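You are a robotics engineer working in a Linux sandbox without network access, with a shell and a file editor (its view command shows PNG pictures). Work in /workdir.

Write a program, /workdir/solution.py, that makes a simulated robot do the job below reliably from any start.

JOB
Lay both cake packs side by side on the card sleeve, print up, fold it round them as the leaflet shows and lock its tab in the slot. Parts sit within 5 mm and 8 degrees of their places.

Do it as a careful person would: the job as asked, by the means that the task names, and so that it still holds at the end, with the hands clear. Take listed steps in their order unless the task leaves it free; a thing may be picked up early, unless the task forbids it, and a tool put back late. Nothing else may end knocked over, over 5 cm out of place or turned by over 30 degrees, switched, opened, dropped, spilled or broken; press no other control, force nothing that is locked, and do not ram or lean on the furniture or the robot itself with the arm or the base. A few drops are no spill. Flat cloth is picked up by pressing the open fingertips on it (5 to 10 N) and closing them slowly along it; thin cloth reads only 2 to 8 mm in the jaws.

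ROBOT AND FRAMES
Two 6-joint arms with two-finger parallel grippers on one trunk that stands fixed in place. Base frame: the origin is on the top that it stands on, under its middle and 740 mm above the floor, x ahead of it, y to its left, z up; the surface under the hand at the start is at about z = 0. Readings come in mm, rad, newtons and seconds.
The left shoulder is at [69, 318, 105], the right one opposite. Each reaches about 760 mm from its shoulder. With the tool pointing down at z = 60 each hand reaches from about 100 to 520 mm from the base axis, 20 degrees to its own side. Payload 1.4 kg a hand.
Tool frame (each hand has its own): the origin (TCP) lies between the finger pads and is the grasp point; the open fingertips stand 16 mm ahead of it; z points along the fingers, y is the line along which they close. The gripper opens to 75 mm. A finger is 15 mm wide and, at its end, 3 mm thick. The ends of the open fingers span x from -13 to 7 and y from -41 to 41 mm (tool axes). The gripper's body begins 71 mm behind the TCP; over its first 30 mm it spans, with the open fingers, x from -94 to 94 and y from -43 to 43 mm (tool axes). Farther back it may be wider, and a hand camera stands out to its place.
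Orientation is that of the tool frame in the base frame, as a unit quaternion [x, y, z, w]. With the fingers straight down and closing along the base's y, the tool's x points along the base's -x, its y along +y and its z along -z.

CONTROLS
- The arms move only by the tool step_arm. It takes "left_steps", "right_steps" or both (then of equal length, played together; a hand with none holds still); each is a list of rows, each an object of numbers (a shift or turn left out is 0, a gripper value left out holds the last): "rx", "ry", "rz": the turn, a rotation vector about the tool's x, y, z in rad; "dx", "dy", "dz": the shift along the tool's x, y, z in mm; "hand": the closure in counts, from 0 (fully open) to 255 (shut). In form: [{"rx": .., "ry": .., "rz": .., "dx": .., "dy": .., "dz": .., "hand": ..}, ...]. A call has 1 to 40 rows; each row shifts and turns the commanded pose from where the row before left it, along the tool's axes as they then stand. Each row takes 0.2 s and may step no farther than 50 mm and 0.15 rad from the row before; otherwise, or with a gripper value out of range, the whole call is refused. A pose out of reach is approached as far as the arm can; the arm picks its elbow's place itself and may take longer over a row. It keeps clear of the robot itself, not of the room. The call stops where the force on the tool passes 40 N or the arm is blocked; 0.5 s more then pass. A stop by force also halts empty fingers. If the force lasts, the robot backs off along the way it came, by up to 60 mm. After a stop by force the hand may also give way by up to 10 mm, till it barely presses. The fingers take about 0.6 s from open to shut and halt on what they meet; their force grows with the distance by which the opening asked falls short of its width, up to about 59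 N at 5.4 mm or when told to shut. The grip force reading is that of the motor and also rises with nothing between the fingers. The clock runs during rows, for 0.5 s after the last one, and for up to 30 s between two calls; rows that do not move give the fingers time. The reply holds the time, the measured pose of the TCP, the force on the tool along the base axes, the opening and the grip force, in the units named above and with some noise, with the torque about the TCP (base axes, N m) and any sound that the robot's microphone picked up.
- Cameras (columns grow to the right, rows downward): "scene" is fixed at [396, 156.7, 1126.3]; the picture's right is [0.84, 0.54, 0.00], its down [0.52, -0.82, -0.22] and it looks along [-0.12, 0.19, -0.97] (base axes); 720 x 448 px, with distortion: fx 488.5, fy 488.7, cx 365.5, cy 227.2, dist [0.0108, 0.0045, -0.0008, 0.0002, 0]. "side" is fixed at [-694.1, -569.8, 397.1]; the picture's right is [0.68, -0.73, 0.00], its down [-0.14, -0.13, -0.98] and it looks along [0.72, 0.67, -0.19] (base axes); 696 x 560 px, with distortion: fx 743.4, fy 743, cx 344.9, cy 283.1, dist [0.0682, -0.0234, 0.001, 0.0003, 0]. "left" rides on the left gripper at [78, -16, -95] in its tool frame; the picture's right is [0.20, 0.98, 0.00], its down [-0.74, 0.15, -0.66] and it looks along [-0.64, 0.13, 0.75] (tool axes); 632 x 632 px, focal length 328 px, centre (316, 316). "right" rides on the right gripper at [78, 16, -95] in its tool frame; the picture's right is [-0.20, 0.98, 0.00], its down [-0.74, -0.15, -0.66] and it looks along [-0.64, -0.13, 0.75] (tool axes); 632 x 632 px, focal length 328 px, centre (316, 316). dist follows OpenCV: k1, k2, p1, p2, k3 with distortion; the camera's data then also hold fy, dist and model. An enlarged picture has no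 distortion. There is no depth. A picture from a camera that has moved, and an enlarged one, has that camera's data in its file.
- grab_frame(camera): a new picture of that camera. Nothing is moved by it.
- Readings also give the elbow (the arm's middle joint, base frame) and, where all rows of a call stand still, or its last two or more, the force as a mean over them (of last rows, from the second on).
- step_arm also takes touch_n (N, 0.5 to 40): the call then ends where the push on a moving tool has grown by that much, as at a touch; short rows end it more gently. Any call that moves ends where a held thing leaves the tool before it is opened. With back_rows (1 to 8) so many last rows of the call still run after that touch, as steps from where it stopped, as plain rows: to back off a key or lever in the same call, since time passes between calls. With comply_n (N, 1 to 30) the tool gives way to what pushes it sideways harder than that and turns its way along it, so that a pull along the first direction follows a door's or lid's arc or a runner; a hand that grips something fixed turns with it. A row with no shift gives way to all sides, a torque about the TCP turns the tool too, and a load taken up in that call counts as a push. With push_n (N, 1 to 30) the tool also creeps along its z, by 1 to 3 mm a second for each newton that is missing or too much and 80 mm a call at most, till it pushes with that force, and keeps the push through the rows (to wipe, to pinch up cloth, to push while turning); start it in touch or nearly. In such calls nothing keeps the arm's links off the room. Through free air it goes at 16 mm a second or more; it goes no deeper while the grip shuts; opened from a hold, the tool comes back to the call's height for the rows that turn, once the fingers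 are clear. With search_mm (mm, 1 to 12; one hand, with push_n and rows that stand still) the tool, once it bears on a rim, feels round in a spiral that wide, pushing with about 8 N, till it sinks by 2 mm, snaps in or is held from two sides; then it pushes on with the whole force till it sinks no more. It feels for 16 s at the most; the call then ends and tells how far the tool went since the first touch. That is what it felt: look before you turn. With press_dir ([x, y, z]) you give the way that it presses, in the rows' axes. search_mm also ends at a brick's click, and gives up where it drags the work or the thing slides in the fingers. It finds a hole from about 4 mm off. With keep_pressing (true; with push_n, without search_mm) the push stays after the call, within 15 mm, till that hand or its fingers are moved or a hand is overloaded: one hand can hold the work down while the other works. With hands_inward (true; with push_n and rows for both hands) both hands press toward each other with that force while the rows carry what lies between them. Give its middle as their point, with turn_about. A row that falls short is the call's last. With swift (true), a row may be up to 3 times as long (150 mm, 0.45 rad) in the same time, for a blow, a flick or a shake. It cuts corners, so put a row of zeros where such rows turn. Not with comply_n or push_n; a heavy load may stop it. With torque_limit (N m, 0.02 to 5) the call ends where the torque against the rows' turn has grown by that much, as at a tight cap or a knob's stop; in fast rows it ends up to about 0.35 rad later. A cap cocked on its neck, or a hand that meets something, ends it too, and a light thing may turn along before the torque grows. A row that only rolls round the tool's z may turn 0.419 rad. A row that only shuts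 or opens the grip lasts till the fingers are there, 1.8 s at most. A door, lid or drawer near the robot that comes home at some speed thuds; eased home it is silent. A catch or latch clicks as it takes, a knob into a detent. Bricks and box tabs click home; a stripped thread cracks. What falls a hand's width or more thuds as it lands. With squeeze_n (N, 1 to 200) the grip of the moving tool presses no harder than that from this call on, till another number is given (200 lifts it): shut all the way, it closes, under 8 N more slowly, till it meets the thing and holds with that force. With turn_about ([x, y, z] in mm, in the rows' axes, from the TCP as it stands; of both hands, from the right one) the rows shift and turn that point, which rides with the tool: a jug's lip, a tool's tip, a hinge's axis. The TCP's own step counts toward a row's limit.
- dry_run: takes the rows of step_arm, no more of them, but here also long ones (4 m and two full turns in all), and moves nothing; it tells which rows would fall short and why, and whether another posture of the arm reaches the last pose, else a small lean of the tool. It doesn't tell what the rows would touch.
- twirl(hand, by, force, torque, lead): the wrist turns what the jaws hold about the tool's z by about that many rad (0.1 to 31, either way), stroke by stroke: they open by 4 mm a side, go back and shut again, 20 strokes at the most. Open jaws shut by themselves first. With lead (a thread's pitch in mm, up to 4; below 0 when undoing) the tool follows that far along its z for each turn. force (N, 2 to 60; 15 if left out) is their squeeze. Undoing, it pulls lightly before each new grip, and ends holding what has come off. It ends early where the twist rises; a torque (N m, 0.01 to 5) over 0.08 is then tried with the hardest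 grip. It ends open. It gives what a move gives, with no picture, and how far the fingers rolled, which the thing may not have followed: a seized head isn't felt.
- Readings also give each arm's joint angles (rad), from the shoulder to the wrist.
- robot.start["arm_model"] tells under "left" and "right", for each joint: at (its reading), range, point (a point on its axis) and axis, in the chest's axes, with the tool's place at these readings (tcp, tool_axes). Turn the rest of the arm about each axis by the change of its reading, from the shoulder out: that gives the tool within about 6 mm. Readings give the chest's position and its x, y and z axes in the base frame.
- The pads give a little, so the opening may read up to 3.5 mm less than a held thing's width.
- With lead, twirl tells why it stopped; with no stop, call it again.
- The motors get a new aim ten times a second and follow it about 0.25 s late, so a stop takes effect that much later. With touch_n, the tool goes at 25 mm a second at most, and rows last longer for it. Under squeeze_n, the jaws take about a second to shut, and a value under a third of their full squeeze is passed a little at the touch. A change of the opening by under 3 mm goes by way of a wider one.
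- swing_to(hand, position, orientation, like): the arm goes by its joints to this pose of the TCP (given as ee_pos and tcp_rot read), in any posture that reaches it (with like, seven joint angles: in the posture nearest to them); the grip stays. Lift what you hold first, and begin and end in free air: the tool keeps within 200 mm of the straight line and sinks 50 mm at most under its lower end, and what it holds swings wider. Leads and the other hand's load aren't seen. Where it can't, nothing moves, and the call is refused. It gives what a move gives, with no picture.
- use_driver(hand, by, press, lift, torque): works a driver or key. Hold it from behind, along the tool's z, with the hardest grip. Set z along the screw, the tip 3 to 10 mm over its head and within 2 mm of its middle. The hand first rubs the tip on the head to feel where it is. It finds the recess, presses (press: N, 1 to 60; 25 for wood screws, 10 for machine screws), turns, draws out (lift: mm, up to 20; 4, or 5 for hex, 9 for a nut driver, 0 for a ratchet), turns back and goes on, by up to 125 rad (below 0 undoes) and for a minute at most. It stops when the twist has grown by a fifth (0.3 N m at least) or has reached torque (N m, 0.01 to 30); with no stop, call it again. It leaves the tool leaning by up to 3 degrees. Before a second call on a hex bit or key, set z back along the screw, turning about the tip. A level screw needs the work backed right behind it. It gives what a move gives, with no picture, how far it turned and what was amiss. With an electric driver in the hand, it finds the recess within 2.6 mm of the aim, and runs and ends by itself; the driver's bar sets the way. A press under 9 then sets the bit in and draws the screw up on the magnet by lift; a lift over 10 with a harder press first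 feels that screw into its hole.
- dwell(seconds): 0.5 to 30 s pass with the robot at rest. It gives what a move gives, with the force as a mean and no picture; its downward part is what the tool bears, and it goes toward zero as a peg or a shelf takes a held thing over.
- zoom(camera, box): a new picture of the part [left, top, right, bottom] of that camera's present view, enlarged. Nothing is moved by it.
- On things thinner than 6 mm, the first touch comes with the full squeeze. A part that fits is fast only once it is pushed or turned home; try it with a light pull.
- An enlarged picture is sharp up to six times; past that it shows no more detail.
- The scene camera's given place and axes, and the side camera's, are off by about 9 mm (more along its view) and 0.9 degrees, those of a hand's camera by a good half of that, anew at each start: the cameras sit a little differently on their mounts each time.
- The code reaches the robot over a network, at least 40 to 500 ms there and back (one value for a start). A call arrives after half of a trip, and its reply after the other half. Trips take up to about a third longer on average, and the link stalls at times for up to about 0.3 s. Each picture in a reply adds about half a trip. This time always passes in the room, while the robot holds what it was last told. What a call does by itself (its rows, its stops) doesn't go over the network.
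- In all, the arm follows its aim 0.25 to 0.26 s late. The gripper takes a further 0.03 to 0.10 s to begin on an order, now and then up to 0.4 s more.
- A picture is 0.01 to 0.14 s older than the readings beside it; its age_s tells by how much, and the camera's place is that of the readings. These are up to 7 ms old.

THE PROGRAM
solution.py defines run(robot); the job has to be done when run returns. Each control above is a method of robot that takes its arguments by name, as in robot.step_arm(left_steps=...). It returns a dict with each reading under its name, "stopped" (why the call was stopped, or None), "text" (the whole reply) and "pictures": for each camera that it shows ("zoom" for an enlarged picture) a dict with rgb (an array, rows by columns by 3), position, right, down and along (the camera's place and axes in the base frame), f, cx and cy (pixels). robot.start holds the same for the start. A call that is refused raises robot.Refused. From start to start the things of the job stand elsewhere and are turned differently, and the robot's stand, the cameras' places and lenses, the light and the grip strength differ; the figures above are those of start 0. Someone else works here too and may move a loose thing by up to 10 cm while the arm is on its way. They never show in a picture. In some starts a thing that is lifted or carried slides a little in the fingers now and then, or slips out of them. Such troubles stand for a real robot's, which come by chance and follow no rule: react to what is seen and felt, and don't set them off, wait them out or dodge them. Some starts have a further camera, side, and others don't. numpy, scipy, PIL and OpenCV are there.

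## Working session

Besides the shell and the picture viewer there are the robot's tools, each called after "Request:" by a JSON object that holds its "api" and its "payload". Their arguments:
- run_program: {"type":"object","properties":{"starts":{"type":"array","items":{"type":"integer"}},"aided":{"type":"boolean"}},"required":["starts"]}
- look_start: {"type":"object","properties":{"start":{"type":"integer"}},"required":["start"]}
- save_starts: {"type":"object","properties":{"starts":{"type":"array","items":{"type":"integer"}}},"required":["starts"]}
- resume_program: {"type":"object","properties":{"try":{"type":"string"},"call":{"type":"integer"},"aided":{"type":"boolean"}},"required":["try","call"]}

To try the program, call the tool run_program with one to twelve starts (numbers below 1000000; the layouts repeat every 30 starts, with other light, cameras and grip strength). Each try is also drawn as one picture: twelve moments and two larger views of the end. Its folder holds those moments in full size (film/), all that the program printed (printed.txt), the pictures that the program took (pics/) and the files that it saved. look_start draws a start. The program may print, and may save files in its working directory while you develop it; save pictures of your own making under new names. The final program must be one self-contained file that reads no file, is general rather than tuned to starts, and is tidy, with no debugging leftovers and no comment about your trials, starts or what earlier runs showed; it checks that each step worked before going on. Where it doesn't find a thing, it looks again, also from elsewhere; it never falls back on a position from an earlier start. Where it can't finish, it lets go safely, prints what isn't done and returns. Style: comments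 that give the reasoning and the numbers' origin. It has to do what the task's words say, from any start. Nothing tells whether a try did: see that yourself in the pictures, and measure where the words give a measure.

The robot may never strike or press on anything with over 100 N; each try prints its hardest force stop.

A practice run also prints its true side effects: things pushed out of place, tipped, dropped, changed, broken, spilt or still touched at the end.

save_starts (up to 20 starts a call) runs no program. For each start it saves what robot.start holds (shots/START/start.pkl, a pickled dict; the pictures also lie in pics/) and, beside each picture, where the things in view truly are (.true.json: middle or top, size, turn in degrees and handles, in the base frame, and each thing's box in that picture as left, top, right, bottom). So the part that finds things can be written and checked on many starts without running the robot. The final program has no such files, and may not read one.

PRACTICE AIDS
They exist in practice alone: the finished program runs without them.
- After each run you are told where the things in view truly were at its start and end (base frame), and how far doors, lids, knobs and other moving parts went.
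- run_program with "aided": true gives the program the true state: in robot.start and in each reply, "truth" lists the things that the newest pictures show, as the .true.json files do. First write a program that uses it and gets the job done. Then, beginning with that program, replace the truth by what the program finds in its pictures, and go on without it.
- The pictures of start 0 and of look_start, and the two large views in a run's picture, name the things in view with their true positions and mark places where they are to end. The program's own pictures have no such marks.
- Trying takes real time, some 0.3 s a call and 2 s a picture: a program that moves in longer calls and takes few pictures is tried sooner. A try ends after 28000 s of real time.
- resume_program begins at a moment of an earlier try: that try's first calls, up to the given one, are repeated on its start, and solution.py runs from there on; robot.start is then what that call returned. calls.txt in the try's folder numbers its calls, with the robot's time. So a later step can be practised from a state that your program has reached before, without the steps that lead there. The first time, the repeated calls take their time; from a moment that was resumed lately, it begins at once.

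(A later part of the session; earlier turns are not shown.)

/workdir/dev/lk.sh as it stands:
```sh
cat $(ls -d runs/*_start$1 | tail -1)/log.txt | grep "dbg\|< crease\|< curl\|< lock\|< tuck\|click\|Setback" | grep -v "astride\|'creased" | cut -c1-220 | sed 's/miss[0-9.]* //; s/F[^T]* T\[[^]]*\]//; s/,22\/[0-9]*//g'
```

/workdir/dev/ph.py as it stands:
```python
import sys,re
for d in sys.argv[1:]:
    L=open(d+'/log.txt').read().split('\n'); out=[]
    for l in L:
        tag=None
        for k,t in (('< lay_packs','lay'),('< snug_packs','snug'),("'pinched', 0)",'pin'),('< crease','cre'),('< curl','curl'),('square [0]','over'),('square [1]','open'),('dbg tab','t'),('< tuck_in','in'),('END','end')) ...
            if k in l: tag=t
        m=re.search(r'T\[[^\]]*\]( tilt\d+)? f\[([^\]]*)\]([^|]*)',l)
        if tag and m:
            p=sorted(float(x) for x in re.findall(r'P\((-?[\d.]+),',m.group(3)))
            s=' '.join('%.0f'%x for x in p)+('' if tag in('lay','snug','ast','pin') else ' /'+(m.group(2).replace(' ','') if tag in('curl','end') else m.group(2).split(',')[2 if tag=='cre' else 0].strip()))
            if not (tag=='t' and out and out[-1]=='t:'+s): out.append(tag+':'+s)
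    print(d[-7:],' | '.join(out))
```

Request:
{"api": "run_program", "payload": {"starts": [132,133,134,135,136,137,138,139,140,141,143,120], "aided": true}}

```text
start 132: the program ran to its end; ended at 632 s after 271 calls; force stops 0; side effects: none; picture: runs/077_start132/film.png
truly, at the start (base frame, mm): card sleeve middle [225.0, 228.0, 1.0], turned -155.0 degrees; cake pack middle [374.0, 334.0, 20.0], turned -141.0 degrees; cake pack middle [353.0, 557.0, 20.0], turned -180.0 degrees; twin pack leaflet middle [422.0, 89.0, 133.0], turned -117.0 degrees; card sleeve side wall middle [150.0, 193.0, 1.0], turned to -0.0 degrees (shut 90.0, open 0.0); card sleeve top panel middle [82.0, 161.0, 1.0], turned to -0.0 degrees (shut 90.0, open 0.0)
truly, at the end (base frame, mm): card sleeve middle [355.0, 437.0, 1.0], turned 114.0 degrees; cake pack middle [363.0, 419.0, 22.0], turned -156.0 degrees; cake pack middle [344.0, 465.0, 22.0], turned -156.0 degrees; twin pack leaflet middle [422.0, 89.0, 133.0], turned -117.0 degrees; card sleeve tab wall middle [374.0, 395.0, 23.0], turned to 88.5 degrees (shut 90.0, open 0.0); card sleeve top panel middle [352.0, 444.0, 44.0], turned to 91.3 degrees (shut 90.0, open 0.0); card sleeve side wall middle [331.0, 493.0, 23.0], turned to 88.6 degrees (shut 90.0, open 0.0)
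truly, parts that move: card sleeve side wall turns from 90 (shut) to 0 (open) degrees: -0 at the start, -0.1 to 95.7 on the way, 88.6 at the end; card sleeve top panel turns from 90 (shut) to 0 (open) degrees: -0 at the start, -0 to 91.3 on the way, 91.3 at the end; card sleeve tab wall turns from 90 (shut) to 0 (open) degrees: 20 at the start, 19.5 to 141.2 on the way, 88.5 at the end
Both packs are in the sleeve, and its tab is locked.
END 271 calls 850s T[355 437 114] f[89, 91, 88] P(-19.7,0.0,22/90) P(30.1,-1.3,22/90) | B[346 425 114] f[87 92 88] P(-18.5,-0.6,22/90) P(31.4,-1.5,22/90)

start 133: the program ran to its end; ended at 430 s after 219 calls; force stops 0; side effects: none; picture: runs/077_start133/film.png
truly, at the start (base frame, mm): card sleeve middle [237.0, 332.0, 1.0], turned -143.0 degrees; cake pack middle [342.0, 441.0, 20.0], turned 118.0 degrees; cake pack middle [431.0, 338.0, 20.0], turned -102.0 degrees; card sleeve side wall middle [171.0, 283.0, 1.0], turned to -0.0 degrees (shut 90.0, open 0.0); twin pack leaflet middle [292.0, 51.0, 133.0], turned -140.0 degrees; card sleeve top panel middle [111.0, 238.0, 1.0], turned to -0.0 degrees (shut 90.0, open 0.0); card sleeve tab wall middle [52.0, 194.0, 8.0], turned to 20.0 degrees (shut 90.0, open 0.0)
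truly, at the end (base frame, mm): card sleeve middle [421.0, 504.0, 1.0], turned 125.0 degrees; cake pack middle [403.0, 529.0, 22.0], turned -145.0 degrees; cake pack middle [432.0, 488.0, 22.0], turned 35.0 degrees; card sleeve side wall middle [385.0, 554.0, 23.0], turned to 87.8 degrees (shut 90.0, open 0.0); card sleeve top panel middle [416.0, 511.0, 44.0], turned to 92.1 degrees (shut 90.0, open 0.0); card sleeve tab wall middle [447.0, 466.0, 23.0], turned to 87.9 degrees (shut 90.0, open 0.0); twin pack leaflet middle [292.0, 51.0, 133.0], turned -140.0 degrees
truly, parts that move: card sleeve side wall turns from 90 (shut) to 0 (open) degrees: -0 at the start, -0.1 to 95.7 on the way, 87.8 at the end; card sleeve top panel turns from 90 (shut) to 0 (open) degrees: -0 at the start, -0.3 to 92.1 on the way, 92.1 at the end; card sleeve tab wall turns from 90 (shut) to 0 (open) degrees: 20 at the start, 19.1 to 141 on the way, 87.9 at the end
Both packs are in the sleeve, and its tab is locked.
END 219 calls 666s T[421 504 125] f[88, 92, 88] P(30.8,0.4,22/90) P(-19.4,0.2,22/90) | B[425 493 125] f[86 93 87] P(-18.1,-0.9,22/90) P(32.3,-0.4,22/90)

start 134: the program ran to its end; ended at 531 s after 235 calls; force stops 0; side effects: none; picture: runs/077_start134/film.png
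truly, at the start (base frame, mm): card sleeve middle [101.0, 138.0, 1.0], turned -120.0 degrees; cake pack middle [265.0, 219.0, 20.0], turned -147.0 degrees; cake pack middle [272.0, 417.0, 20.0], turned -161.0 degrees; twin pack leaflet middle [257.0, -39.0, 133.0], turned -138.0 degrees; card sleeve tab wall middle [-16.0, -61.0, 8.0], turned to 20.0 degrees (shut 90.0, open 0.0); card sleeve top panel middle [21.0, 3.0, 1.0], turned to -0.0 degrees (shut 90.0, open 0.0); card sleeve side wall middle [59.0, 67.0, 1.0], turned to -0.0 degrees (shut 90.0, open 0.0)
truly, at the end (base frame, mm): card sleeve middle [499.0, 321.0, 1.0], turned 131.0 degrees; cake pack middle [513.0, 303.0, 22.0], turned -140.0 degrees; cake pack middle [480.0, 341.0, 22.0], turned -140.0 degrees; twin pack leaflet middle [257.0, -39.0, 133.0], turned -138.0 degrees; card sleeve tab wall middle [472.0, 352.0, 145.0], turned to 71.8 degrees (shut 90.0, open 0.0); card sleeve top panel middle [451.0, 376.0, 90.0], turned to 44.1 degrees (shut 90.0, open 0.0); card sleeve side wall middle [452.0, 376.0, 19.0], turned to 57.8 degrees (shut 90.0, open 0.0)
truly, parts that move: card sleeve tab wall turns from 90 (shut) to 0 (open) degrees: 20 at the start, 19.8 to 140.3 on the way, 71.8 at the end; card sleeve top panel turns from 90 (shut) to 0 (open) degrees: -0 at the start, -0.2 to 78.2 on the way, 44.1 at the end; card sleeve side wall turns from 90 (shut) to 0 (open) degrees: -0 at the start, -0.1 to 101.4 on the way, 57.8 at the end
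Setback: the hand cannot reach that far
Setback: the top cannot be made out
Setback: the arm finds no free way
Setback: the hand cannot reach that far
Setback: the hand cannot reach that far
Setback: the hand cannot reach that far
Setback: the hand cannot reach that far
Setback: the hand cannot reach that far
Setback: the hand cannot reach that far
Setback: the hand cannot reach that far
Giving up, as it kept going wrong. Not done: folding and locking, taking the hand away.
END 235 calls 805s T[499 321 131] f[58, 44, 72] P(-22.8,1.2,22/89) P(27.6,1.2,22/89) | B[489 330 132] f[57 44 74] P(27.7,1.1,22/89) P(-23.0,1.2,22/89)

start 135: the program ran to its end; ended at 351 s after 191 calls; force stops 0; side effects: none; picture: runs/077_start135/film.png
truly, at the start (base frame, mm): card sleeve middle [227.0, 326.0, 1.0], turned -158.0 degrees; cake pack middle [307.0, 492.0, 20.0], turned -89.0 degrees; cake pack middle [528.0, 436.0, 20.0], turned 62.0 degrees; card sleeve side wall middle [151.0, 295.0, 1.0], turned to -0.0 degrees (shut 90.0, open 0.0); card sleeve top panel middle [81.0, 266.0, 1.0], turned to -0.0 degrees (shut 90.0, open 0.0); card sleeve tab wall middle [13.0, 238.0, 8.0], turned to 20.0 degrees (shut 90.0, open 0.0); twin pack leaflet middle [342.0, 126.0, 133.0], turned -136.0 degrees
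truly, at the end (base frame, mm): card sleeve middle [444.0, 551.0, 1.0], turned 134.0 degrees; cake pack middle [458.0, 538.0, 22.0], turned -136.0 degrees; cake pack middle [422.0, 573.0, 22.0], turned 44.0 degrees; card sleeve top panel middle [438.0, 557.0, 44.0], turned to 91.6 degrees (shut 90.0, open 0.0); card sleeve side wall middle [401.0, 595.0, 23.0], turned to 88.4 degrees (shut 90.0, open 0.0); card sleeve tab wall middle [475.0, 519.0, 23.0], turned to 89.2 degrees (shut 90.0, open 0.0); twin pack leaflet middle [342.0, 126.0, 133.0], turned -136.0 degrees
truly, parts that move: card sleeve side wall turns from 90 (shut) to 0 (open) degrees: -0 at the start, -0 to 95.7 on the way, 88.4 at the end; card sleeve top panel turns from 90 (shut) to 0 (open) degrees: -0 at the start, -0.1 to 91.6 on the way, 91.6 at the end; card sleeve tab wall turns from 90 (shut) to 0 (open) degrees: 20 at the start, 19.8 to 141.4 on the way, 89.2 at the end
Both packs are in the sleeve, and its tab is locked.
END 191 calls 602s T[444 551 134] f[88, 92, 89] P(-19.1,-1.0,22/90) P(31.1,0.5,22/90) | B[443 564 134] f[88 92 89] P(31.3,-0.6,22/90) P(-19.5,-1.4,22/90)

start 136: the program ran to its end; ended at 511 s after 248 calls; force stops 0; side effects: none; picture: runs/077_start136/film.png
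truly, at the start (base frame, mm): card sleeve middle [266.0, 244.0, 1.0], turned -150.0 degrees; cake pack middle [323.0, 477.0, 20.0], turned -58.0 degrees; cake pack middle [594.0, 417.0, 20.0], turned 93.0 degrees; twin pack leaflet middle [459.0, 61.0, 133.0], turned -121.0 degrees; card sleeve side wall middle [195.0, 203.0, 1.0], turned to -0.0 degrees (shut 90.0, open 0.0); card sleeve top panel middle [129.0, 166.0, 1.0], turned to -0.0 degrees (shut 90.0, open 0.0); card sleeve tab wall middle [65.0, 129.0, 8.0], turned to 20.0 degrees (shut 90.0, open 0.0)
truly, at the end (base frame, mm): card sleeve middle [425.0, 498.0, 1.0], turned 122.0 degrees; cake pack middle [406.0, 525.0, 22.0], turned -148.0 degrees; cake pack middle [435.0, 484.0, 22.0], turned -148.0 degrees; card sleeve tab wall middle [449.0, 460.0, 23.0], turned to 86.5 degrees (shut 90.0, open 0.0); card sleeve top panel middle [419.0, 507.0, 44.0], turned to 94.3 degrees (shut 90.0, open 0.0); card sleeve side wall middle [392.0, 550.0, 23.0], turned to 85.5 degrees (shut 90.0, open 0.0); twin pack leaflet middle [459.0, 61.0, 133.0], turned -121.0 degrees
truly, parts that move: card sleeve side wall turns from 90 (shut) to 0 (open) degrees: -0 at the start, -0.2 to 95.7 on the way, 85.5 at the end; card sleeve top panel turns from 90 (shut) to 0 (open) degrees: -0 at the start, -0 to 94.3 on the way, 94.3 at the end; card sleeve tab wall turns from 90 (shut) to 0 (open) degrees: 20 at the start, 19.1 to 141.3 on the way, 86.5 at the end
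Both packs are in the sleeve, and its tab is locked.
END 248 calls 731s T[425 498 122] f[86, 94, 86] P(33.0,1.8,22/90) P(-17.2,-1.1,22/90) | B[416 496 122] f[85 95 86] P(-16.5,-1.9,22/89) P(33.6,0.8,22/90)

start 137: the program ran to its end; ended at 569 s after 234 calls; force stops 0; side effects: none; picture: runs/077_start137/film.png
truly, at the start (base frame, mm): card sleeve middle [226.0, 260.0, 1.0], turned -108.0 degrees; cake pack middle [271.0, 432.0, 20.0], turned 108.0 degrees; cake pack middle [411.0, 528.0, 20.0], turned -11.0 degrees; card sleeve tab wall middle [154.0, 40.0, 8.0], turned to 20.0 degrees (shut 90.0, open 0.0); twin pack leaflet middle [433.0, 90.0, 133.0], turned -144.0 degrees; card sleeve side wall middle [200.0, 182.0, 1.0], turned to -0.0 degrees (shut 90.0, open 0.0); card sleeve top panel middle [177.0, 110.0, 1.0], turned to -0.0 degrees (shut 90.0, open 0.0)
truly, at the end (base frame, mm): card sleeve middle [455.0, 499.0, 1.0], turned 126.0 degrees; cake pack middle [434.0, 526.0, 22.0], turned 36.0 degrees; cake pack middle [465.0, 487.0, 22.0], turned 36.0 degrees; card sleeve tab wall middle [481.0, 463.0, 23.0], turned to 81.8 degrees (shut 90.0, open 0.0); card sleeve top panel middle [448.0, 509.0, 44.0], turned to 97.0 degrees (shut 90.0, open 0.0); card sleeve side wall middle [418.0, 550.0, 23.0], turned to 82.9 degrees (shut 90.0, open 0.0); twin pack leaflet middle [433.0, 90.0, 133.0], turned -144.0 degrees
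truly, parts that move: card sleeve tab wall turns from 90 (shut) to 0 (open) degrees: 20 at the start, 19.3 to 140.9 on the way, 81.8 at the end; card sleeve side wall turns from 90 (shut) to 0 (open) degrees: -0 at the start, -0.1 to 95.7 on the way, 82.9 at the end; card sleeve top panel turns from 90 (shut) to 0 (open) degrees: -0 at the start, -0.1 to 97 on the way, 97 at the end
Both packs are in the sleeve, and its tab is locked.
END 234 calls 791s T[455 499 126] f[83, 97, 82] P(34.2,1.1,22/90) P(-15.6,-1.0,22/90) | B[460 514 126] f[84 96 83] P(33.1,0.9,22/90) P(-14.9,-1.1,22/89)

start 138: the program ran to its end; ended at 468 s after 240 calls; force stops 0; side effects: none; picture: runs/077_start138/film.png
truly, at the start (base frame, mm): card sleeve middle [197.0, 407.0, 1.0], turned -106.0 degrees; cake pack middle [362.0, 257.0, 20.0], turned -36.0 degrees; cake pack middle [424.0, 450.0, 20.0], turned -51.0 degrees; twin pack leaflet middle [360.0, -29.0, 133.0], turned -139.0 degrees; card sleeve side wall middle [174.0, 328.0, 1.0], turned to -0.0 degrees (shut 90.0, open 0.0); card sleeve top panel middle [153.0, 256.0, 1.0], turned to -0.0 degrees (shut 90.0, open 0.0)
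truly, at the end (base frame, mm): card sleeve middle [404.0, 450.0, 1.0], turned 123.0 degrees; cake pack middle [414.0, 434.0, 22.0], turned 33.0 degrees; cake pack middle [387.0, 476.0, 22.0], turned -147.0 degrees; card sleeve top panel middle [401.0, 455.0, 44.0], turned to 88.9 degrees (shut 90.0, open 0.0); card sleeve side wall middle [371.0, 500.0, 23.0], turned to 91.0 degrees (shut 90.0, open 0.0); twin pack leaflet middle [360.0, -29.0, 133.0], turned -139.0 degrees; card sleeve tab wall middle [430.0, 411.0, 23.0], turned to 90.0 degrees (shut 90.0, open 0.0)
truly, parts that move: card sleeve side wall turns from 90 (shut) to 0 (open) degrees: -0 at the start, -0 to 95.7 on the way, 91 at the end; card sleeve top panel turns from 90 (shut) to 0 (open) degrees: -0 at the start, -0.2 to 89.9 on the way, 88.9 at the end; card sleeve tab wall turns from 90 (shut) to 0 (open) degrees: 20 at the start, 19.5 to 141.8 on the way, 90 at the end
Both packs are in the sleeve, and its tab is locked.
END 240 calls 681s T[404 450 123] f[91, 89, 90] P(-18.9,0.3,22/90) P(31.1,0.1,22/90) | B[407 460 124] f[91 89 89] P(31.8,-0.5,22/90) P(-17.9,0.5,22/89)

start 139: the program ran to its end; ended at 549 s after 255 calls; force stops 0; side effects: none; picture: runs/077_start139/film.png
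truly, at the start (base frame, mm): card sleeve middle [70.0, -131.0, 1.0], turned 100.0 degrees; cake pack middle [191.0, -403.0, 20.0], turned 115.0 degrees; cake pack middle [46.0, -511.0, 20.0], turned -34.0 degrees; card sleeve tab wall middle [29.0, 97.0, 8.0], turned to 20.0 degrees (shut 90.0, open 0.0)
truly, at the end (base frame, mm): card sleeve middle [-8.0, -665.0, 1.0], turned -2.0 degrees; cake pack middle [-26.0, -666.0, 22.0], turned 88.0 degrees; cake pack middle [24.0, -667.0, 22.0], turned -92.0 degrees; card sleeve tab wall middle [-53.0, -663.0, 23.0], turned to 85.2 degrees (shut 90.0, open 0.0); card sleeve top panel middle [2.0, -665.0, 44.0], turned to 93.7 degrees (shut 90.0, open 0.0); card sleeve side wall middle [54.0, -666.0, 23.0], turned to 86.2 degrees (shut 90.0, open 0.0); twin pack leaflet middle [-189.0, -217.0, 133.0], turned 96.0 degrees
truly, parts that move: card sleeve tab wall turns from 90 (shut) to 0 (open) degrees: 20 at the start, 19.4 to 142 on the way, 85.2 at the end; card sleeve side wall turns from 90 (shut) to 0 (open) degrees: -0 at the start, -0.1 to 94.1 on the way, 86.2 at the end; card sleeve top panel turns from 90 (shut) to 0 (open) degrees: -0 at the start, -0.3 to 93.7 on the way, 93.7 at the end
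Both packs are in the sleeve, and its tab is locked.
END 255 calls 805s T[  -8 -665   -2] f[86, 94, 85] P(-18.0,-1.6,22/90) P(32.1,-0.9,22/90) | B[ -20 -657   -2] f[84 95 85] P(-14.1,-2.0,22/90) P(33.2,-1.6,22/89)

start 140: the program ran to its end; ended at 382 s after 184 calls; force stops 0; side effects: none; picture: runs/077_start140/film.png
truly, at the start (base frame, mm): card sleeve middle [237.0, 248.0, 1.0], turned 174.0 degrees; cake pack middle [347.0, 428.0, 20.0], turned 173.0 degrees; cake pack middle [448.0, 574.0, 20.0], turned 142.0 degrees; twin pack leaflet middle [405.0, 79.0, 133.0], turned -133.0 degrees; card sleeve side wall middle [155.0, 256.0, 1.0], turned to -0.0 degrees (shut 90.0, open 0.0); card sleeve top panel middle [80.0, 264.0, 1.0], turned to -0.0 degrees (shut 90.0, open 0.0); card sleeve tab wall middle [7.0, 271.0, 8.0], turned to 20.0 degrees (shut 90.0, open 0.0)
truly, at the end (base frame, mm): card sleeve middle [366.0, 459.0, 1.0], turned 121.0 degrees; cake pack middle [377.0, 445.0, 22.0], turned -149.0 degrees; cake pack middle [350.0, 487.0, 22.0], turned -149.0 degrees; twin pack leaflet middle [405.0, 79.0, 133.0], turned -133.0 degrees
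truly, parts that move: card sleeve side wall turns from 90 (shut) to 0 (open) degrees: -0 at the start, -0 to 95.8 on the way, 86.9 at the end; card sleeve top panel turns from 90 (shut) to 0 (open) degrees: -0 at the start, -0.1 to 93 on the way, 93 at the end; card sleeve tab wall turns from 90 (shut) to 0 (open) degrees: 20 at the start, 19.8 to 140.6 on the way, 87.6 at the end
Both packs are in the sleeve, and its tab is locked.
END 184 calls 582s T[366 459 121] f[87, 93, 88] P(-17.7,-2.2,22/90) P(32.2,-0.7,22/90) | B[358 459 121] f[86 93 87] P(-16.6,-2.8,22/90) P(33.5,-1.3,22/91)

start 141: the program ran to its end; ended at 643 s after 355 calls; force stops 0; side effects: none; picture: runs/077_start141/film.png
truly, at the start (base frame, mm): card sleeve middle [134.0, 188.0, 1.0], turned -92.0 degrees; cake pack middle [221.0, 357.0, 20.0], turned 124.0 degrees; cake pack middle [279.0, 547.0, 20.0], turned -89.0 degrees; card sleeve tab wall middle [127.0, -43.0, 8.0], turned to 20.0 degrees (shut 90.0, open 0.0); twin pack leaflet middle [425.0, 227.0, 133.0], turned -94.0 degrees; card sleeve top panel middle [129.0, 31.0, 1.0], turned to -0.0 degrees (shut 90.0, open 0.0)
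truly, at the end (base frame, mm): card sleeve middle [170.0, 619.0, 1.0], turned 179.0 degrees; cake pack middle [186.0, 618.0, 22.0], turned -91.0 degrees; cake pack middle [136.0, 617.0, 22.0], turned -91.0 degrees
truly, parts that move: card sleeve tab wall turns from 90 (shut) to 0 (open) degrees: 20 at the start, 19.5 to 141.4 on the way, 84.1 at the end; card sleeve top panel turns from 90 (shut) to 0 (open) degrees: -0 at the start, -2.7 to 95.3 on the way, 95.3 at the end; card sleeve side wall turns from 90 (shut) to 0 (open) degrees: -0 at the start, -0.1 to 95.7 on the way, 84.6 at the end
Setback: stopped in row 1 (left hand): the held thing left the tool; the commanded pose is now the measured one
Setback: the picture shows no table
Setback: the fingers do not hold the tab wall
Setback: the picture shows no table
Both packs are in the sleeve, and its tab is locked.
END 355 calls 969s T[170 619 179] f[85, 95, 84] P(-16.0,0.7,22/90) P(34.0,2.6,22/90) | B[174 624 180] f[84 96 84] P(33.8,1.7,22/90) P(-16.0,-0.5,22/90)

start 143: the program ran to its end; ended at 591 s after 295 calls; force stops 0; side effects: none; picture: runs/077_start143/film.png
truly, at the start (base frame, mm): card sleeve middle [162.0, 171.0, 1.0], turned -178.0 degrees; cake pack middle [233.0, 328.0, 20.0], turned -167.0 degrees; cake pack middle [371.0, 417.0, 20.0], turned -95.0 degrees; twin pack leaflet middle [416.0, 67.0, 133.0], turned -147.0 degrees; card sleeve side wall middle [80.0, 168.0, 1.0], turned to -0.0 degrees (shut 90.0, open 0.0); card sleeve top panel middle [5.0, 166.0, 1.0], turned to -0.0 degrees (shut 90.0, open 0.0)
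truly, at the end (base frame, mm): card sleeve middle [436.0, 515.0, 1.0], turned 125.0 degrees; cake pack middle [447.0, 501.0, 22.0], turned -145.0 degrees; cake pack middle [417.0, 541.0, 22.0], turned -145.0 degrees; card sleeve top panel middle [430.0, 523.0, 44.0], turned to 94.0 degrees (shut 90.0, open 0.0); card sleeve side wall middle [400.0, 565.0, 23.0], turned to 85.9 degrees (shut 90.0, open 0.0); card sleeve tab wall middle [461.0, 478.0, 23.0], turned to 86.3 degrees (shut 90.0, open 0.0); twin pack leaflet middle [416.0, 67.0, 133.0], turned -147.0 degrees
truly, parts that move: card sleeve side wall turns from 90 (shut) to 0 (open) degrees: -0 at the start, -0.1 to 98.3 on the way, 85.9 at the end; card sleeve top panel turns from 90 (shut) to 0 (open) degrees: -0 at the start, -0.1 to 94 on the way, 94 at the end; card sleeve tab wall turns from 90 (shut) to 0 (open) degrees: 20 at the start, 0.1 to 139.9 on the way, 86.3 at the end
Both packs are in the sleeve, and its tab is locked.
END 295 calls 824s T[436 515 125] f[86, 94, 86] P(-17.8,-1.0,22/90) P(32.2,0.7,22/90) | B[445 519 124] f[85 95 86] P(33.0,-0.5,22/90) P(-17.1,-1.7,22/90)

start 120: the program ran to its end; ended at 307 s after 169 calls; force stops 0; side effects: none; picture: runs/077_start120/film.png
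truly, at the start (base frame, mm): card sleeve middle [189.0, 221.0, 1.0], turned 62.0 degrees; cake pack middle [286.0, 492.0, 20.0], turned 146.0 degrees; cake pack middle [434.0, 553.0, 20.0], turned -165.0 degrees; card sleeve tab wall middle [297.0, 425.0, 8.0], turned to 20.0 degrees (shut 90.0, open 0.0); card sleeve top panel middle [263.0, 360.0, 1.0], turned to -0.0 degrees (shut 90.0, open 0.0); twin pack leaflet middle [430.0, 24.0, 133.0], turned -122.0 degrees; card sleeve side wall middle [228.0, 294.0, 1.0], turned to -0.0 degrees (shut 90.0, open 0.0)
truly, at the end (base frame, mm): card sleeve middle [361.0, 426.0, 1.0], turned 115.0 degrees; cake pack middle [347.0, 454.0, 22.0], turned -155.0 degrees; cake pack middle [370.0, 409.0, 22.0], turned -155.0 degrees; card sleeve tab wall middle [380.0, 384.0, 23.0], turned to 88.6 degrees (shut 90.0, open 0.0); card sleeve top panel middle [357.0, 433.0, 44.0], turned to 91.7 degrees (shut 90.0, open 0.0); card sleeve side wall middle [335.0, 481.0, 23.0], turned to 88.2 degrees (shut 90.0, open 0.0); twin pack leaflet middle [430.0, 24.0, 133.0], turned -122.0 degrees
truly, parts that move: card sleeve tab wall turns from 90 (shut) to 0 (open) degrees: 20 at the start, 20 to 141.3 on the way, 88.6 at the end; card sleeve top panel turns from 90 (shut) to 0 (open) degrees: -0 at the start, -0 to 91.7 on the way, 91.7 at the end; card sleeve side wall turns from 90 (shut) to 0 (open) degrees: -0 at the start, -0 to 95.7 on the way, 88.2 at the end
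Setback: the pack slipped out of the fingers
Both packs are in the sleeve, and its tab is locked.
END 169 calls 519s T[361 426 115] f[88, 92, 89] P(31.3,0.9,22/90) P(-19.2,-1.0,22/90) | B[360 439 115] f[87 92 88] P(-18.1,-1.9,22/90) P(31.7,0.6,22/90)
```

```bash
cd /workdir; python3 dev/ph.py runs/077_* | cut -c1-260; grep -h "depth" runs/077_*/log.txt | cut -c1-130; grep -n "plan\|room leaf" runs/077_start134/log.txt | cut -c1-220 | tail -8; grep -A70 "> lock" runs/077_start134/log.txt | grep -v "^   \|travel miss" | cut -c1-200 | head -48
```

```text
tart120 lay:-24 34 | snug:-18 34 | pin:-18 35 | cre:-18 33 /65 | over:-20 30 /96 | open:-20 30 /96 | t:-20 30 /91 | t:-20 30 /89 | t:-19 30 /88 | t:-19 31 /88 | in:-19 31 /88 | end:-19 31 /88,92,89
tart132 lay:-24 38 | snug:-19 37 | pin:-18 32 | cre:-18 32 /65 | over:-20 30 /96 | open:-20 30 /96 | t:-20 30 /89 | t:-20 30 /87 | t:-20 30 /88 | in:-20 30 /89 | end:-20 30 /89,91,88
tart133 lay:-23 36 | snug:-17 36 | pin:-18 32 | cre:-19 32 /65 | over:-19 30 /96 | open:-19 30 /96 | t:-19 30 /89 | t:-19 30 /88 | t:-19 32 /88 | t:-19 32 /87 | in:-19 32 /88 | end:-19 31 /88,92,88
tart134 lay:-24 33 | snug:-20 33 | pin:-20 33 | over:-21 30 /96 | over:-23 27 /101 | open:-23 27 /101 | t:-24 27 /101 | end:-23 28 /58,44,72
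tart135 lay:-24 35 | snug:-18 35 | pin:-19 35 | cre:-19 32 /65 | over:-19 31 /96 | open:-19 31 /96 | t:-19 31 /90 | t:-19 31 /88 | in:-19 31 /88 | end:-19 31 /88,92,89
tart136 lay:-24 35 | snug:-19 35 | pin:-20 35 | cre:-19 34 /64 | over:-20 30 /96 | open:-20 30 /96 | t:-20 30 /89 | t:-20 30 /88 | t:-19 31 /88 | t:-17 33 /87 | t:-17 33 /86 | in:-17 33 /86 | end:-17 33 /86,94,86
tart137 lay:-24 34 | snug:-19 34 | pin:-19 32 | cre:-18 33 /64 | over:-19 31 /96 | open:-19 31 /96 | t:-19 31 /89 | t:-19 31 /87 | t:-19 32 /87 | t:-19 32 /88 | in:-16 34 /83 | end:-16 34 /83,97,82
tart138 lay:-26 33 | snug:-18 34 | pin:-17 34 | cre:-17 34 /64 | over:-20 30 /96 | open:-20 30 /96 | t:-20 30 /90 | t:-20 30 /88 | t:-19 31 /88 | t:-20 31 /88 | in:-19 31 /91 | end:-19 31 /91,89,90
tart139 lay:-26 34 | snug:-20 34 | pin:-20 34 | cre:-21 33 /64 | over:-20 32 /94 | open:-20 32 /94 | t:-20 32 /89 | t:-19 32 /88 | t:-18 32 /87 | t:-18 32 /86 | t:-18 32 /85 | t:-18 32 /86 | t:-18 32 /87 | t:-18 32 /86 | in:-18 32 /86 | end:-18 32 /86,94,85
tart140 lay:-25 34 | snug:-20 34 | pin:-19 35 | cre:-19 34 /64 | over:-20 30 /96 | open:-20 30 /95 | t:-20 30 /90 | t:-20 30 /87 | t:-19 31 /88 | t:-18 32 /86 | t:-18 32 /87 | in:-18 32 /87 | end:-18 32 /87,93,88
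tart141 lay:-24 37 | snug:-19 37 | pin:-19 33 | pin:-19 34 | pin:-17 33 | pin:-19 31 | cre:-19 31 /62 | over:-19 31 /96 | open:-19 31 /95 | t:-19 31 /91 | t:-19 31 /89 | t:-19 31 /88 | t:-16 34 /85 | t:-16 34 /84 | in:-16 34 /85 | end:-16 34 /85,95,84
tart143 lay:-25 33 | snug:-19 33 | pin:-19 33 | cre:-20 32 /64 | snug:-19 33 | over:-21 29 /98 | open:-21 29 /98 | t:-21 29 /93 | t:-21 29 /90 | t:-17 33 /93 | t:-17 33 /92 | t:-18 33 /92 | t:-17 33 /89 | t:-17 33 /87 | t:-17 33 /85 | t:-18 32 /85 | t:-18 32 /
127 dbg ('depth', array([37.1,  4.4,  0. ])) B[ 46.2   4.4 162. ] A[ 46.8   4.4 163.5] w1.6 miss7.9 FNone T[355 426 115] tilt1 f[7
234 dbg ('depth', array([31.5,  1.2,  1.1])) B[ 47.6   1.2 159.8] A[ 48.3   1.2 161.3] w1.6 miss6.7 FNone T[353 438 113] f[74, 14,
184 dbg ('depth', array([31.2, -1.1, -0. ])) B[ 45.7  -1.1 161.7] A[ 46.4  -1.1 163.2] w1.6 miss7.8 FNone T[420 505 124] tilt1 f[7
173 dbg ('depth', array([31.5, -1.1,  0.6])) B[ 47.4  -1.1 160.7] A[ 48.1  -1.1 162.3] w1.7 miss8.5 FNone T[423 427 128] tilt1 f[7
155 dbg ('depth', array([33.4,  3.4,  5.1])) B[ 50.1   3.4 161.6] A[ 50.8   3.4 163.2] w1.7 miss9.4 FNone T[442 553 134] f[74, 13,
207 dbg ('depth', array([34.6,  2.6,  0.4])) B[ 49.6   2.6 160.5] A[ 50.3   2.7 162.1] w1.7 miss6.3 FNone T[423 497 122] tilt1 f[7
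196 dbg ('depth', array([31.8,  3.4,  4.1])) B[ 44.9   3.4 162.3] A[ 45.5   3.4 163.6] w1.5 miss6.7 FNone T[454 497 125] tilt1 f[7
197 dbg ('depth', array([30. ,  4.2,  0.2])) B[ 47.7   4.2 160.5] A[ 48.4   4.2 162. ] w1.7 miss6.5 FNone T[401 449 123] f[75, 14,
204 dbg ('depth', array([28.7,  3.2, -1.1])) B[ 50.1   3.2 161.6] A[ 50.8   3.2 163.1] w1.6 miss6.9 FNone T[ -17 -662   -1] f[75, 
145 dbg ('depth', array([31. ,  2.8, -0.2])) B[ 45.7   2.8 161.3] A[ 46.4   2.8 162.9] w1.7 miss7.7 FNone T[363 458 121] f[74, 15,
312 dbg ('depth', array([23.3, -3.6, -0.7])) B[ 51.6  -3.5 159.6] A[ 52.3  -3.6 161. ] w1.6 miss7.3 FNone T[168 620 177] f[78, 11,
219 dbg ('depth', array([37.6, -1.2,  3.1])) B[ 52.7  -1.2 162.4] A[ 53.2  -1.2 163.4] w1.1 miss11.1 FNone T[449 500 125] f[68, 16
67:plan [327.  313.6] -141.0 -> [408.7 434.5] 125.0 room [-39.4  24.6] cam 1.0 len 681 aside []
80:plan [428. 377.] -154.0 -> [407.9 434.3] 124.0 room [-62.2  24.7] cam 1.0 len 516 aside []
93:plan [554.4 357.3] -179.0 -> [407.1 435.2] 125.0 room [-128.6   24.7] cam 1.0 len 332 aside []
99:plan [554.2 357.9] -179.0 -> [406.6 436.5] 125.0 room [-132.6   24.7] cam 1.0 len 333 aside []
105:plan [554.2 358. ] -179.0 -> [406.8 435.8] 125.0 room [-135.4   24.7] cam 1.0 len 333 aside []
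118:plan [569.8 366. ] 159.0 -> [407.5 434.3] 124.0 room [-11.5  24.7] cam 1.0 len 246 aside []
132:plan [455.8 418.7] 140.0 -> [406.8 434.7] 125.0 room [-41.4  24.7] cam 1.0 len 62 aside []
145:plan [409.1 427.7] 127.0 -> [400.6 430.9] 124.0 room [11.  25.2] cam 1.0 len 12 aside []
156 > lock [507s]
156 > crease [507s]
159 see hand [0] ok[0] no[] [62  0  0]/[67  0  0] 0.2s jump[-1.1  1.9 -1. ] B[409 432 128] f[ 0  0 19] P(34.2,0.8,22/90) P(-19.6,0.5,22/88)
159 dbg ('astride', 62) B[261.3   2.2  31.6] A[278.8   2.2  11.9] w26.3 miss3.1 FNone T[420 426 127] f[0, 0, 20] P(-20.2,1.4,22/89) P(33.4,1.1,22/90)
160 settle 1.0 -> 1.0 in 0
163 dbg ('astride', 18) B[203.1  -0.6  93.7] A[214.2  -0.6  84.7] w14.3 miss1.2 F[-0.8, -0.4, -0.2] T[422 423 127] f[15, 12, 23] P(-19.4,0.8,22/88) P(34.8,1.3,22/90)
165 dbg ('pinched', 0) B[207.9  -0.6  90.1] A[209.2  -0.6  89. ] w1.7 miss0.9 FNone T[423 423 127] f[16, 13, 22] P(-20.2,1.4,22/88) P(32.6,1.7,22/90)
173 see hand [0, 1, 2] ok[0, 1, 2] no[] [63 41 16]/[63 41 18] 0.3s jump[ 1.2 -2.1  0.7] B[409 430 129] f[75 12 70] P(33.3,0.1,22/89) P(-20.4,0.3,22/88)
173 dbg ('depth', array([31.5, -1.1,  0.6])) B[ 47.4  -1.1 160.7] A[ 48.1  -1.1 162.3] w1.7 miss8.5 FNone T[423 427 128] tilt1 f[75, 12, 69] P(-19.4,1.2,22/89 tilt1) P(32.6,1.2,22/90 tilt1)
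Setback: the hand cannot reach that far
175 > let_go [572s]
177 < let_go B[-39.7 -28.6 167.4] A[-37.  -28.5 176.4] w9.4 miss3.6 F[-0.8, 1.5, -0.6] T[421 426 129] f[39, 7, 70] P(-20.0,0.7,22/88) P(31.9,1.2,22/90)
179 see hand [0, 1, 2] ok[0, 1, 2] no[] [80 66 57]/[81 66 57] 0.3s jump[-0.7  2.3  1.1] B[410 432 129] f[39  6 70] P(32.0,0.7,22/90) P(-20.7,0.5,22/88)
179 > lock [587s]
179 > push_over [588s]
182 settle 3.6 -> 1.2 in 1
183 dbg square [0] true [-28.3 141.5] B[-1.   0.4 56.1] A[-1.   0.4 56.1] w0.0 miss1.2 FNone T[456 384 129] f[96, 16, 70] P(-20.8,1.4,22/90) P(29.7,1.7,22/90)
185 see hand [0, 1, 2] ok[] no[0, 2] [2 0 7]/[110  55  75] 1.3s jump[ 0. -0.  0.] B[410 432 129] f[90 81 66] P(32.0,0.7,22/90) P(-20.7,0.5,22/88)
Setback: the top cannot be made out
185 > let_go [618s]
187 < let_go B[-61.8  17.4 112.3] A[10.  17.7 95.3] w73.8 miss4.1 F[-0.2, 0.2, -0.3] T[497 338 134] f[85, 16, 70] P(-21.2,1.0,22/90) P(29.0,1.2,22/90)
Setback: the arm finds no free way
187 > let_go [636s]
189 < let_go B[-55.9  32.4 154.4] A[ 16.   32.6 137.4] w73.8 miss3.2 F[-0.3, -0.2, -2.0] T[497 338 134] f[78, 15, 70] P(-21.2,1.0,22/90) P(29.0,1.2,22/90)
191 see hand [0, 1, 2] ok[] no[0, 1, 2] [ 5  3 43]/[ 77 104  82] 1.4s jump[ 0.  0. -0.] B[410 432 129] f[ 3  3 66] P(32.0,0.7,22/90) P(-20.7,0.5,22/88)
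193 see hand [0, 1, 2] ok[0, 1, 2] no[] [49 21 29]/[62 21 29] 0.6s jump[121.1 -18.   -0.9] B[482 343 133] f[46 15 73] P(31.3,-1.6,22/90) P(-16.0,-3.1,22/90)
193 > lock [674s]
193 > push_over [674s]
196 settle 4.7 -> 0.9 in 1
197 dbg square [0] true [-76.6  38.4] B[-1.9 -0.8 57.2] A[-1.9 -0.8 57.2] w0.0 miss0.9 FNone T[509 326 135] f[101, 62, 70] P(-23.3,0.7,22/90) P(26.9,1.4,22/90)
199 see hand [0, 1, 2] ok[0, 1, 2] no[] [94 27 29]/[103  27  31] 0.7s jump[33.   3.8  3. ] B[507 322 137] f[91 74 69] P(34.3,0.9,22/90) P(-16.0,0.6,22/90)
200 dbg square [1] true [-76.5  36.3] B[-34.3   7.2  76. ] A[29.8  3.4 59.6] w66.3 miss1.7 FNone T[514 320 136] f[101, 63, 70] P(-23.3,1.1,22/90) P(26.9,0.9,22/90)
200 < push_over B[-34.3   7.2  76. ] A[29.8  3.4 59.6] w66.3 miss1.7 FNone T[514 320 136] f[101, 63, 70] P(-23.3,1.1,22/90) P(26.9,0.9,22/90)
202 dbg square [2] true [-76.5  36.3] B[-34.3   7.2  76. ] A[29.8  3.4 59.6] w66.3 miss1.7 FNone T[514 320 136] f[101, 63, 70] P(-23.3,1.1,22/90) P(26.9,0.9,22/90)
207 > tuck_in [715s]
208 see hand [0, 1, 2] ok[0, 1, 2] no[] [90 24 15]/[91 24 21] 0.6s jump[-2.1  2.6 -0.7] B[507 325 137] f[98 81 81] P(30.5,0.9,22/89) P(-20.3,0.2,22/90)
208 dbg tab [-60.2   3.1 -45.8] true [-62.1   1.9] B[-62.6   2.5  21. ] A[-13.2   2.3  50.4] w57.5 miss10.1 FNone T[515 319 136] f[101, 78, 81] P(-24.0,0.4,22/90) P(26.9,0.9,22/90)
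Setback: the hand cannot reach that far
208 > let_go [718s]
210 < let_go B[-32.4  28.8  48.5] A[22.1 27.8 84.8] w65.4 miss7.5 F[-4.2, 1.4, -0.8] T[499 321 131] f[88, 59, 72] P(-22.8,1.2,22/89) P(27.6,1.2,22/89)
212 see hand [0, 1, 2] ok[0, 1, 2] no[] [122  63  61]/[122  64  65] 0.4s jump[-24.6 -12.2   0.2] B[487 330 132] f[58 44 74] P(27.9,1.0,22/89) P(-23.6,1.3,22/90)
212 > lock [736s]
212 > snug_packs [737s]
Setback: the hand cannot reach that far
212 > let_go [737s]
214 < let_go B[-50.5  72.8 166.4] A[ 22.7  88.7 168.8] w75.0 miss2.5 F[0.5, 0.5, 0.2] T[499 321 131] f[58, 44, 72] P(-22.8,1.2,22/89) P(27.6,1.2,22/89)
216 see hand [0, 1, 2] ok[0, 1, 2] no[] [137  63  65]/[138  64  65] 0.5s jump[ 1.3  0.7 -1.1] B[489 330 132] f[57 45 73] P(28.0,1.4,22/89) P(-23.1,1.7,22/89)
216 > lock [749s]
```

```bash
cd /workdir; for b in 074 077; do for d in runs/${b}_*; do echo -n "$(grep '< crease' $d/log.txt | tail -1 | sed 's/.* f\[\([^]]*\)\].*/\1/' | tr -d ' ')>$(grep END $d/log.txt | sed 's/.*T\[[^]]*\] f\[\([0-9]*\),.*|.*/\1/')  "; done; echo; done; grep -h "creased" runs/077_*/log.txt | sed 's/.*miss/miss/; s/FNone T\[[^]]*\]//' | cut -c1-50 | tr '\n' '|'; echo; bash dev/lk.sh 137 | tail -9; grep -A200 "> lock" runs/077_start141/log.txt | grep -v "^   \|travel miss\|> let_go\|settle" | cut -c1-190 | head -36
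```

```text
37,26,65>88  34,29,66>87  40,25,66>87  30,26,70>85  29,30,69>83  46,15,68>89  31,30,68>83  27,36,69>83  40,26,68>84  36,28,66>87  34,30,65>83  30,33,66>88  
45,18,65>88  48,19,65>89  46,18,65>88  >58  46,17,65>88  45,20,64>86  46,20,64>83  46,21,64>91  44,20,64>86  45,20,64>87  47,16,62>85  45,19,64>86  
miss2.9  f[92, 43, 31] P(33.1,0.6,22/90) P(-18.3,-|miss4.5  f[93, 42, 32] P(-17.9,-0.8,22/89) P(32.3,|miss3.7  tilt2 f[93, 43, 29] P(31.6,-0.2,23/89 til|miss7.4  f[94, 40, 32] P(-19.1,-0.7,22/89) P(31.8,|miss1.0  f[91, 46, 30] P(33.0,1.2,22/90) P(-20.0,-|miss4.6  f[92, 44, 30] P(32.0,1.5,22/90) P(-18.6,-|miss2.7  f[90, 46, 29] P(-16.1,0.9,22/89) P(34.7,0|miss5.5  f[91, 46, 31] P(-20.0,-1.3,22/88) P(34.0,|miss4.8  f[90, 46, 30] P(-19.1,-2.2,22/89) P(34.1,|miss5.3  f[95, 40, 30] P(-19.0,0.3,22/90) P(30.9,2|miss8.3  tilt1 f[91, 44, 30] P(-20.6,-1.1,22/87 ti|
213 dbg square [1] true [-75.2  28.2] B[-62.2  -2.1  75.5] A[ 1.3 -2.4 59.5] w65.5  f[96, 74, 64] P(30.6,1.3) P(-19.2,-0.9)
219 dbg tab [-53.2  13.5 -45.8] true [-52.6  13.1] B[-54.7  -0.6  27.1] A[-6.7 -0.9 57.1] w56.6  f[89, 84, 87] P(30.6,1.3) P(-19.2,-0.9)
221 dbg tab [-49.8   9.2 -45.8] true [-49.4   8.7] B[-52.   -0.2  23.9] A[-7.9 -0.6 54.6] w53.7  f[87, 88, 87] P(30.6,1.3) P(-19.2,-0.9)
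224 dbg tab [-49.2   9.1 -45.8] true [-48.7   8.8] B[-51.7  -1.4  24.2] A[-11.2  -1.3  54.7] w50.7  f[87, 88, 88] P(32.0,1.5) P(-18.6,-0.1)
226 dbg tab [-46.6   7.6 -45.8] true [-46.1   7.3] B[-50.2  -1.4  23.7] A[-13.2  -1.4  54. ] w47.8  f[88, 89, 92] P(32.0,1.5) P(-18.6,-0.1)
228 dbg tab [-46.2   6.7 -45.8] true [-45.6   6.4] B[-49.8  -1.1  22.8] A[-12.9  -1.2  53.2] w47.8  f[88, 89, 92] P(32.0,1.5) P(-18.6,-0.1)
    229 heard: click
229 < tuck_in B[-49.   -0.4  17.6] A[-12.9  -0.6  48.1] w47.3  f[83, 97, 82] P(34.2,1.1) P(-15.6,-1.0)
233 < lock B[-75.   49.9  63.2] A[-25.3   3.9  95.4] w75.0  f[83, 97, 82] P(34.2,1.1) P(-15.6,-1.0)
238 > lock [659s]
238 > crease [659s]
241 see hand [0] ok[0] no[] [52  0  0]/[55  0  0] 0.1s jump[-1.   1.8 -8.6] B[156 620 175] f[ 0  0 19] P(36.8,0.9,22/90) P(-19.0,0.3,22/89)
241 dbg ('astride', 62) B[261.1   2.4  20.8] A[277.9   2.7   1.8] w25.4 miss1.6 FNone T[154 613 174] f[0, 0, 20] P(-19.1,0.0,22/89) P(37.1,0.9,22/90)
248 dbg ('astride', 18) B[203.4   0.9  95.5] A[214.8   0.9  86.4] w14.6 miss1.8 F[-0.9, 0.0, 1.4] T[160 613 174] f[14, 12, 23] P(-19.1,0.0,22/89) P(37.0,1.9,22/90 tilt1)
250 dbg ('pinched', 0) B[208.4   1.7  91. ] A[209.8   1.7  89.8] w1.8 miss2.5 FNone T[161 613 174] f[16, 13, 21] P(-19.1,0.0,22/89) P(33.0,1.5,22/92)
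Setback: the picture shows no table
260 < let_go B[ 18.7  26.8 180.2] A[ 22.7  26.9 188.7] w9.4 miss2.8 F[-1.7, 0.4, -0.1] T[157 615 175] f[24, -1, 72] P(-19.0,-0.7,22/89) P(34.0,1.0,22/92)
262 see hand [0, 1, 2] ok[0, 1, 2] no[] [56 72 67]/[57 72 67] 0.3s jump[4.  2.5 1.7] B[159 622 176] f[24 -1 20] P(33.6,0.9,22/91) P(-19.0,0.2,22/89)
262 > lock [730s]
262 > crease [730s]
265 see hand [0] ok[] no[0] [31  0  0]/[51  0  0] 0.3s jump[-0.  0.  0.] B[159 622 176] f[24 -1 20] P(33.6,0.9,22/91) P(-19.0,0.2,22/89)
265 dbg ('astride', 62) B[235.4   0.4 113.5] A[253.2   0.4  94.8] w25.8 miss1.1 FNone T[157 615 175] f[23, -1, 66] P(-19.0,-0.7,22/89) P(34.0,1.0,22/92)
268 dbg ('astride', 18) B[206.2   0.1  87.1] A[223.9   0.1  68.3] w25.8 miss1.0 F[-1.6, 0.8, 0.8] T[157 615 175] f[23, -1, 66] P(-19.0,-0.7,22/89) P(34.0,1.0,22/92)
270 dbg ('pinched', 0) B[215.   -0.2  78.2] A[215.   -0.2  78.2] w0.0 miss0.7 FNone T[157 615 175] f[23, -1, 66] P(-19.0,-0.7,22/89) P(34.0,1.0,22/92)
Setback: the fingers do not hold the tab wall
272 < let_go B[230.9  24.9 113.9] A[236.4  24.9 108.1] w8.0 miss1.3 F[2.0, 0.0, 0.0] T[157 615 175] f[23, -1, 66] P(-19.0,-0.7,22/89) P(34.0,1.0,22/92)
274 see hand [0, 1, 2] ok[0, 1, 2] no[] [97 64 58]/[97 64 58] 0.4s jump[ 2.4  0.4 -2.6] B[160 625 177] f[25 -1 65] P(33.7,2.0,22/91) P(-17.5,1.8,22/89)
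274 > lock [762s]
274 > crease [762s]
277 see hand [0] ok[0] no[] [66  0  0]/[67  0  0] 0.2s jump[ 1.1 -0.2 -2.5] B[161 623 177] f[25 -1 65] P(33.7,1.9,22/91) P(-17.5,1.6,22/89)
277 dbg ('astride', 62) B[188.9   1.  120.7] A[214.7   1.3 120.2] w25.8 miss2.1 FNone T[157 615 175] f[23, -1, 66] P(-19.0,-0.7,22/89) P(34.0,1.0,22/92)
279 dbg ('astride', 18) B[185.8   0.9  85.5] A[211.6   0.9  85.1] w25.8 miss1.2 F[-0.2, -0.2, 0.1] T[157 615 175] f[23, -1, 66] P(-19.0,-0.7,22/89) P(34.0,1.0,22/92)
281 dbg ('pinched', 0) B[197.2   1.5  83.3] A[198.5   1.5  83.3] w1.3 miss3.2 FNone T[161 617 176] f[24, -2, 65] P(-17.2,2.8,22/87) P(33.0,1.3,22/87)
Setback: the picture shows no table
291 < let_go B[ 17.9  26.9 177.9] A[ 21.4  27.  185.4] w8.3 miss2.4 F[-0.5, -0.1, -0.4] T[163 619 176] f[27, 0, 76] P(-18.2,1.7,22/88) P(32.0,1.2,22/88)
293 see hand [0, 1, 2] ok[0, 1, 2] no[] [34 64 52]/[36 64 52] 0.3s jump[5.7 2.8 1.1] B[166 625 177] f[27  0 66] P(32.3,1.0,22/87) P(-18.4,2.3,22/88)
293 > lock [814s]
293 > crease [814s]
296 see hand [0] ok[0] no[] [48  0  0]/[57  0  0] 0.2s jump[ 2.4 -1.8 -1.4] B[167 625 177] f[27  0 69] P(32.5,0.9,22/87) P(-18.2,2.3,22/87)
296 dbg ('astride', 62) B[181.7  -1.2 128.2] A[207.1  -1.  129.5] w25.4 miss1.0 FNone T[163 619 176] f[27, 0, 76] P(-18.2,1.7,22/88) P(32.0,1.2,22/88)
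302 dbg ('astride', 18) B[180.2  -0.2  93.8] A[205.5  -0.1  96.5] w25.4 miss1.9 F[1.2, -0.7, -0.2] T[163 619 176] f[27, 0, 76] P(-18.2,1.7,22/88) P(32.0,1.2,22/88)
304 dbg ('pinched', 0) B[191.7  -0.2  95. ] A[193.3  -0.2  95.1] w1.6 miss1.6 FNone T[166 619 176] f[27, -1, 69] P(-19.1,0.7,22/91) P(30.9,3.2,22/91)
312 see hand [0, 1, 2] ok[0, 1] no[] [49 27  7]/[52 28  8] 0.3s jump[ 8.1 -3.4 -0.7] B[175 623 179] f[76 12 67] P(33.9,0.1,22/88) P(-18.5,0.3,22/88)
312 dbg ('depth', array([23.3, -3.6, -0.7])) B[ 51.6  -3.5 159.6] A[ 52.3  -3.6 161. ] w1.6 miss7.3 FNone T[168 620 177] f[78, 11, 66] P(-19.0,0.0,22/90) P(30.9,2.6,22/90)
316 dbg ('creased', (85, 55, 25)) B[-40.3  -0.8 123.7] A[-39.9  -0.8 125.2] w1.6 miss5.3 FNone T[168 619 178] f[95, 40, 30] P(-19.0,0.3,22/90) P(30.9,2.1,22/90)
```

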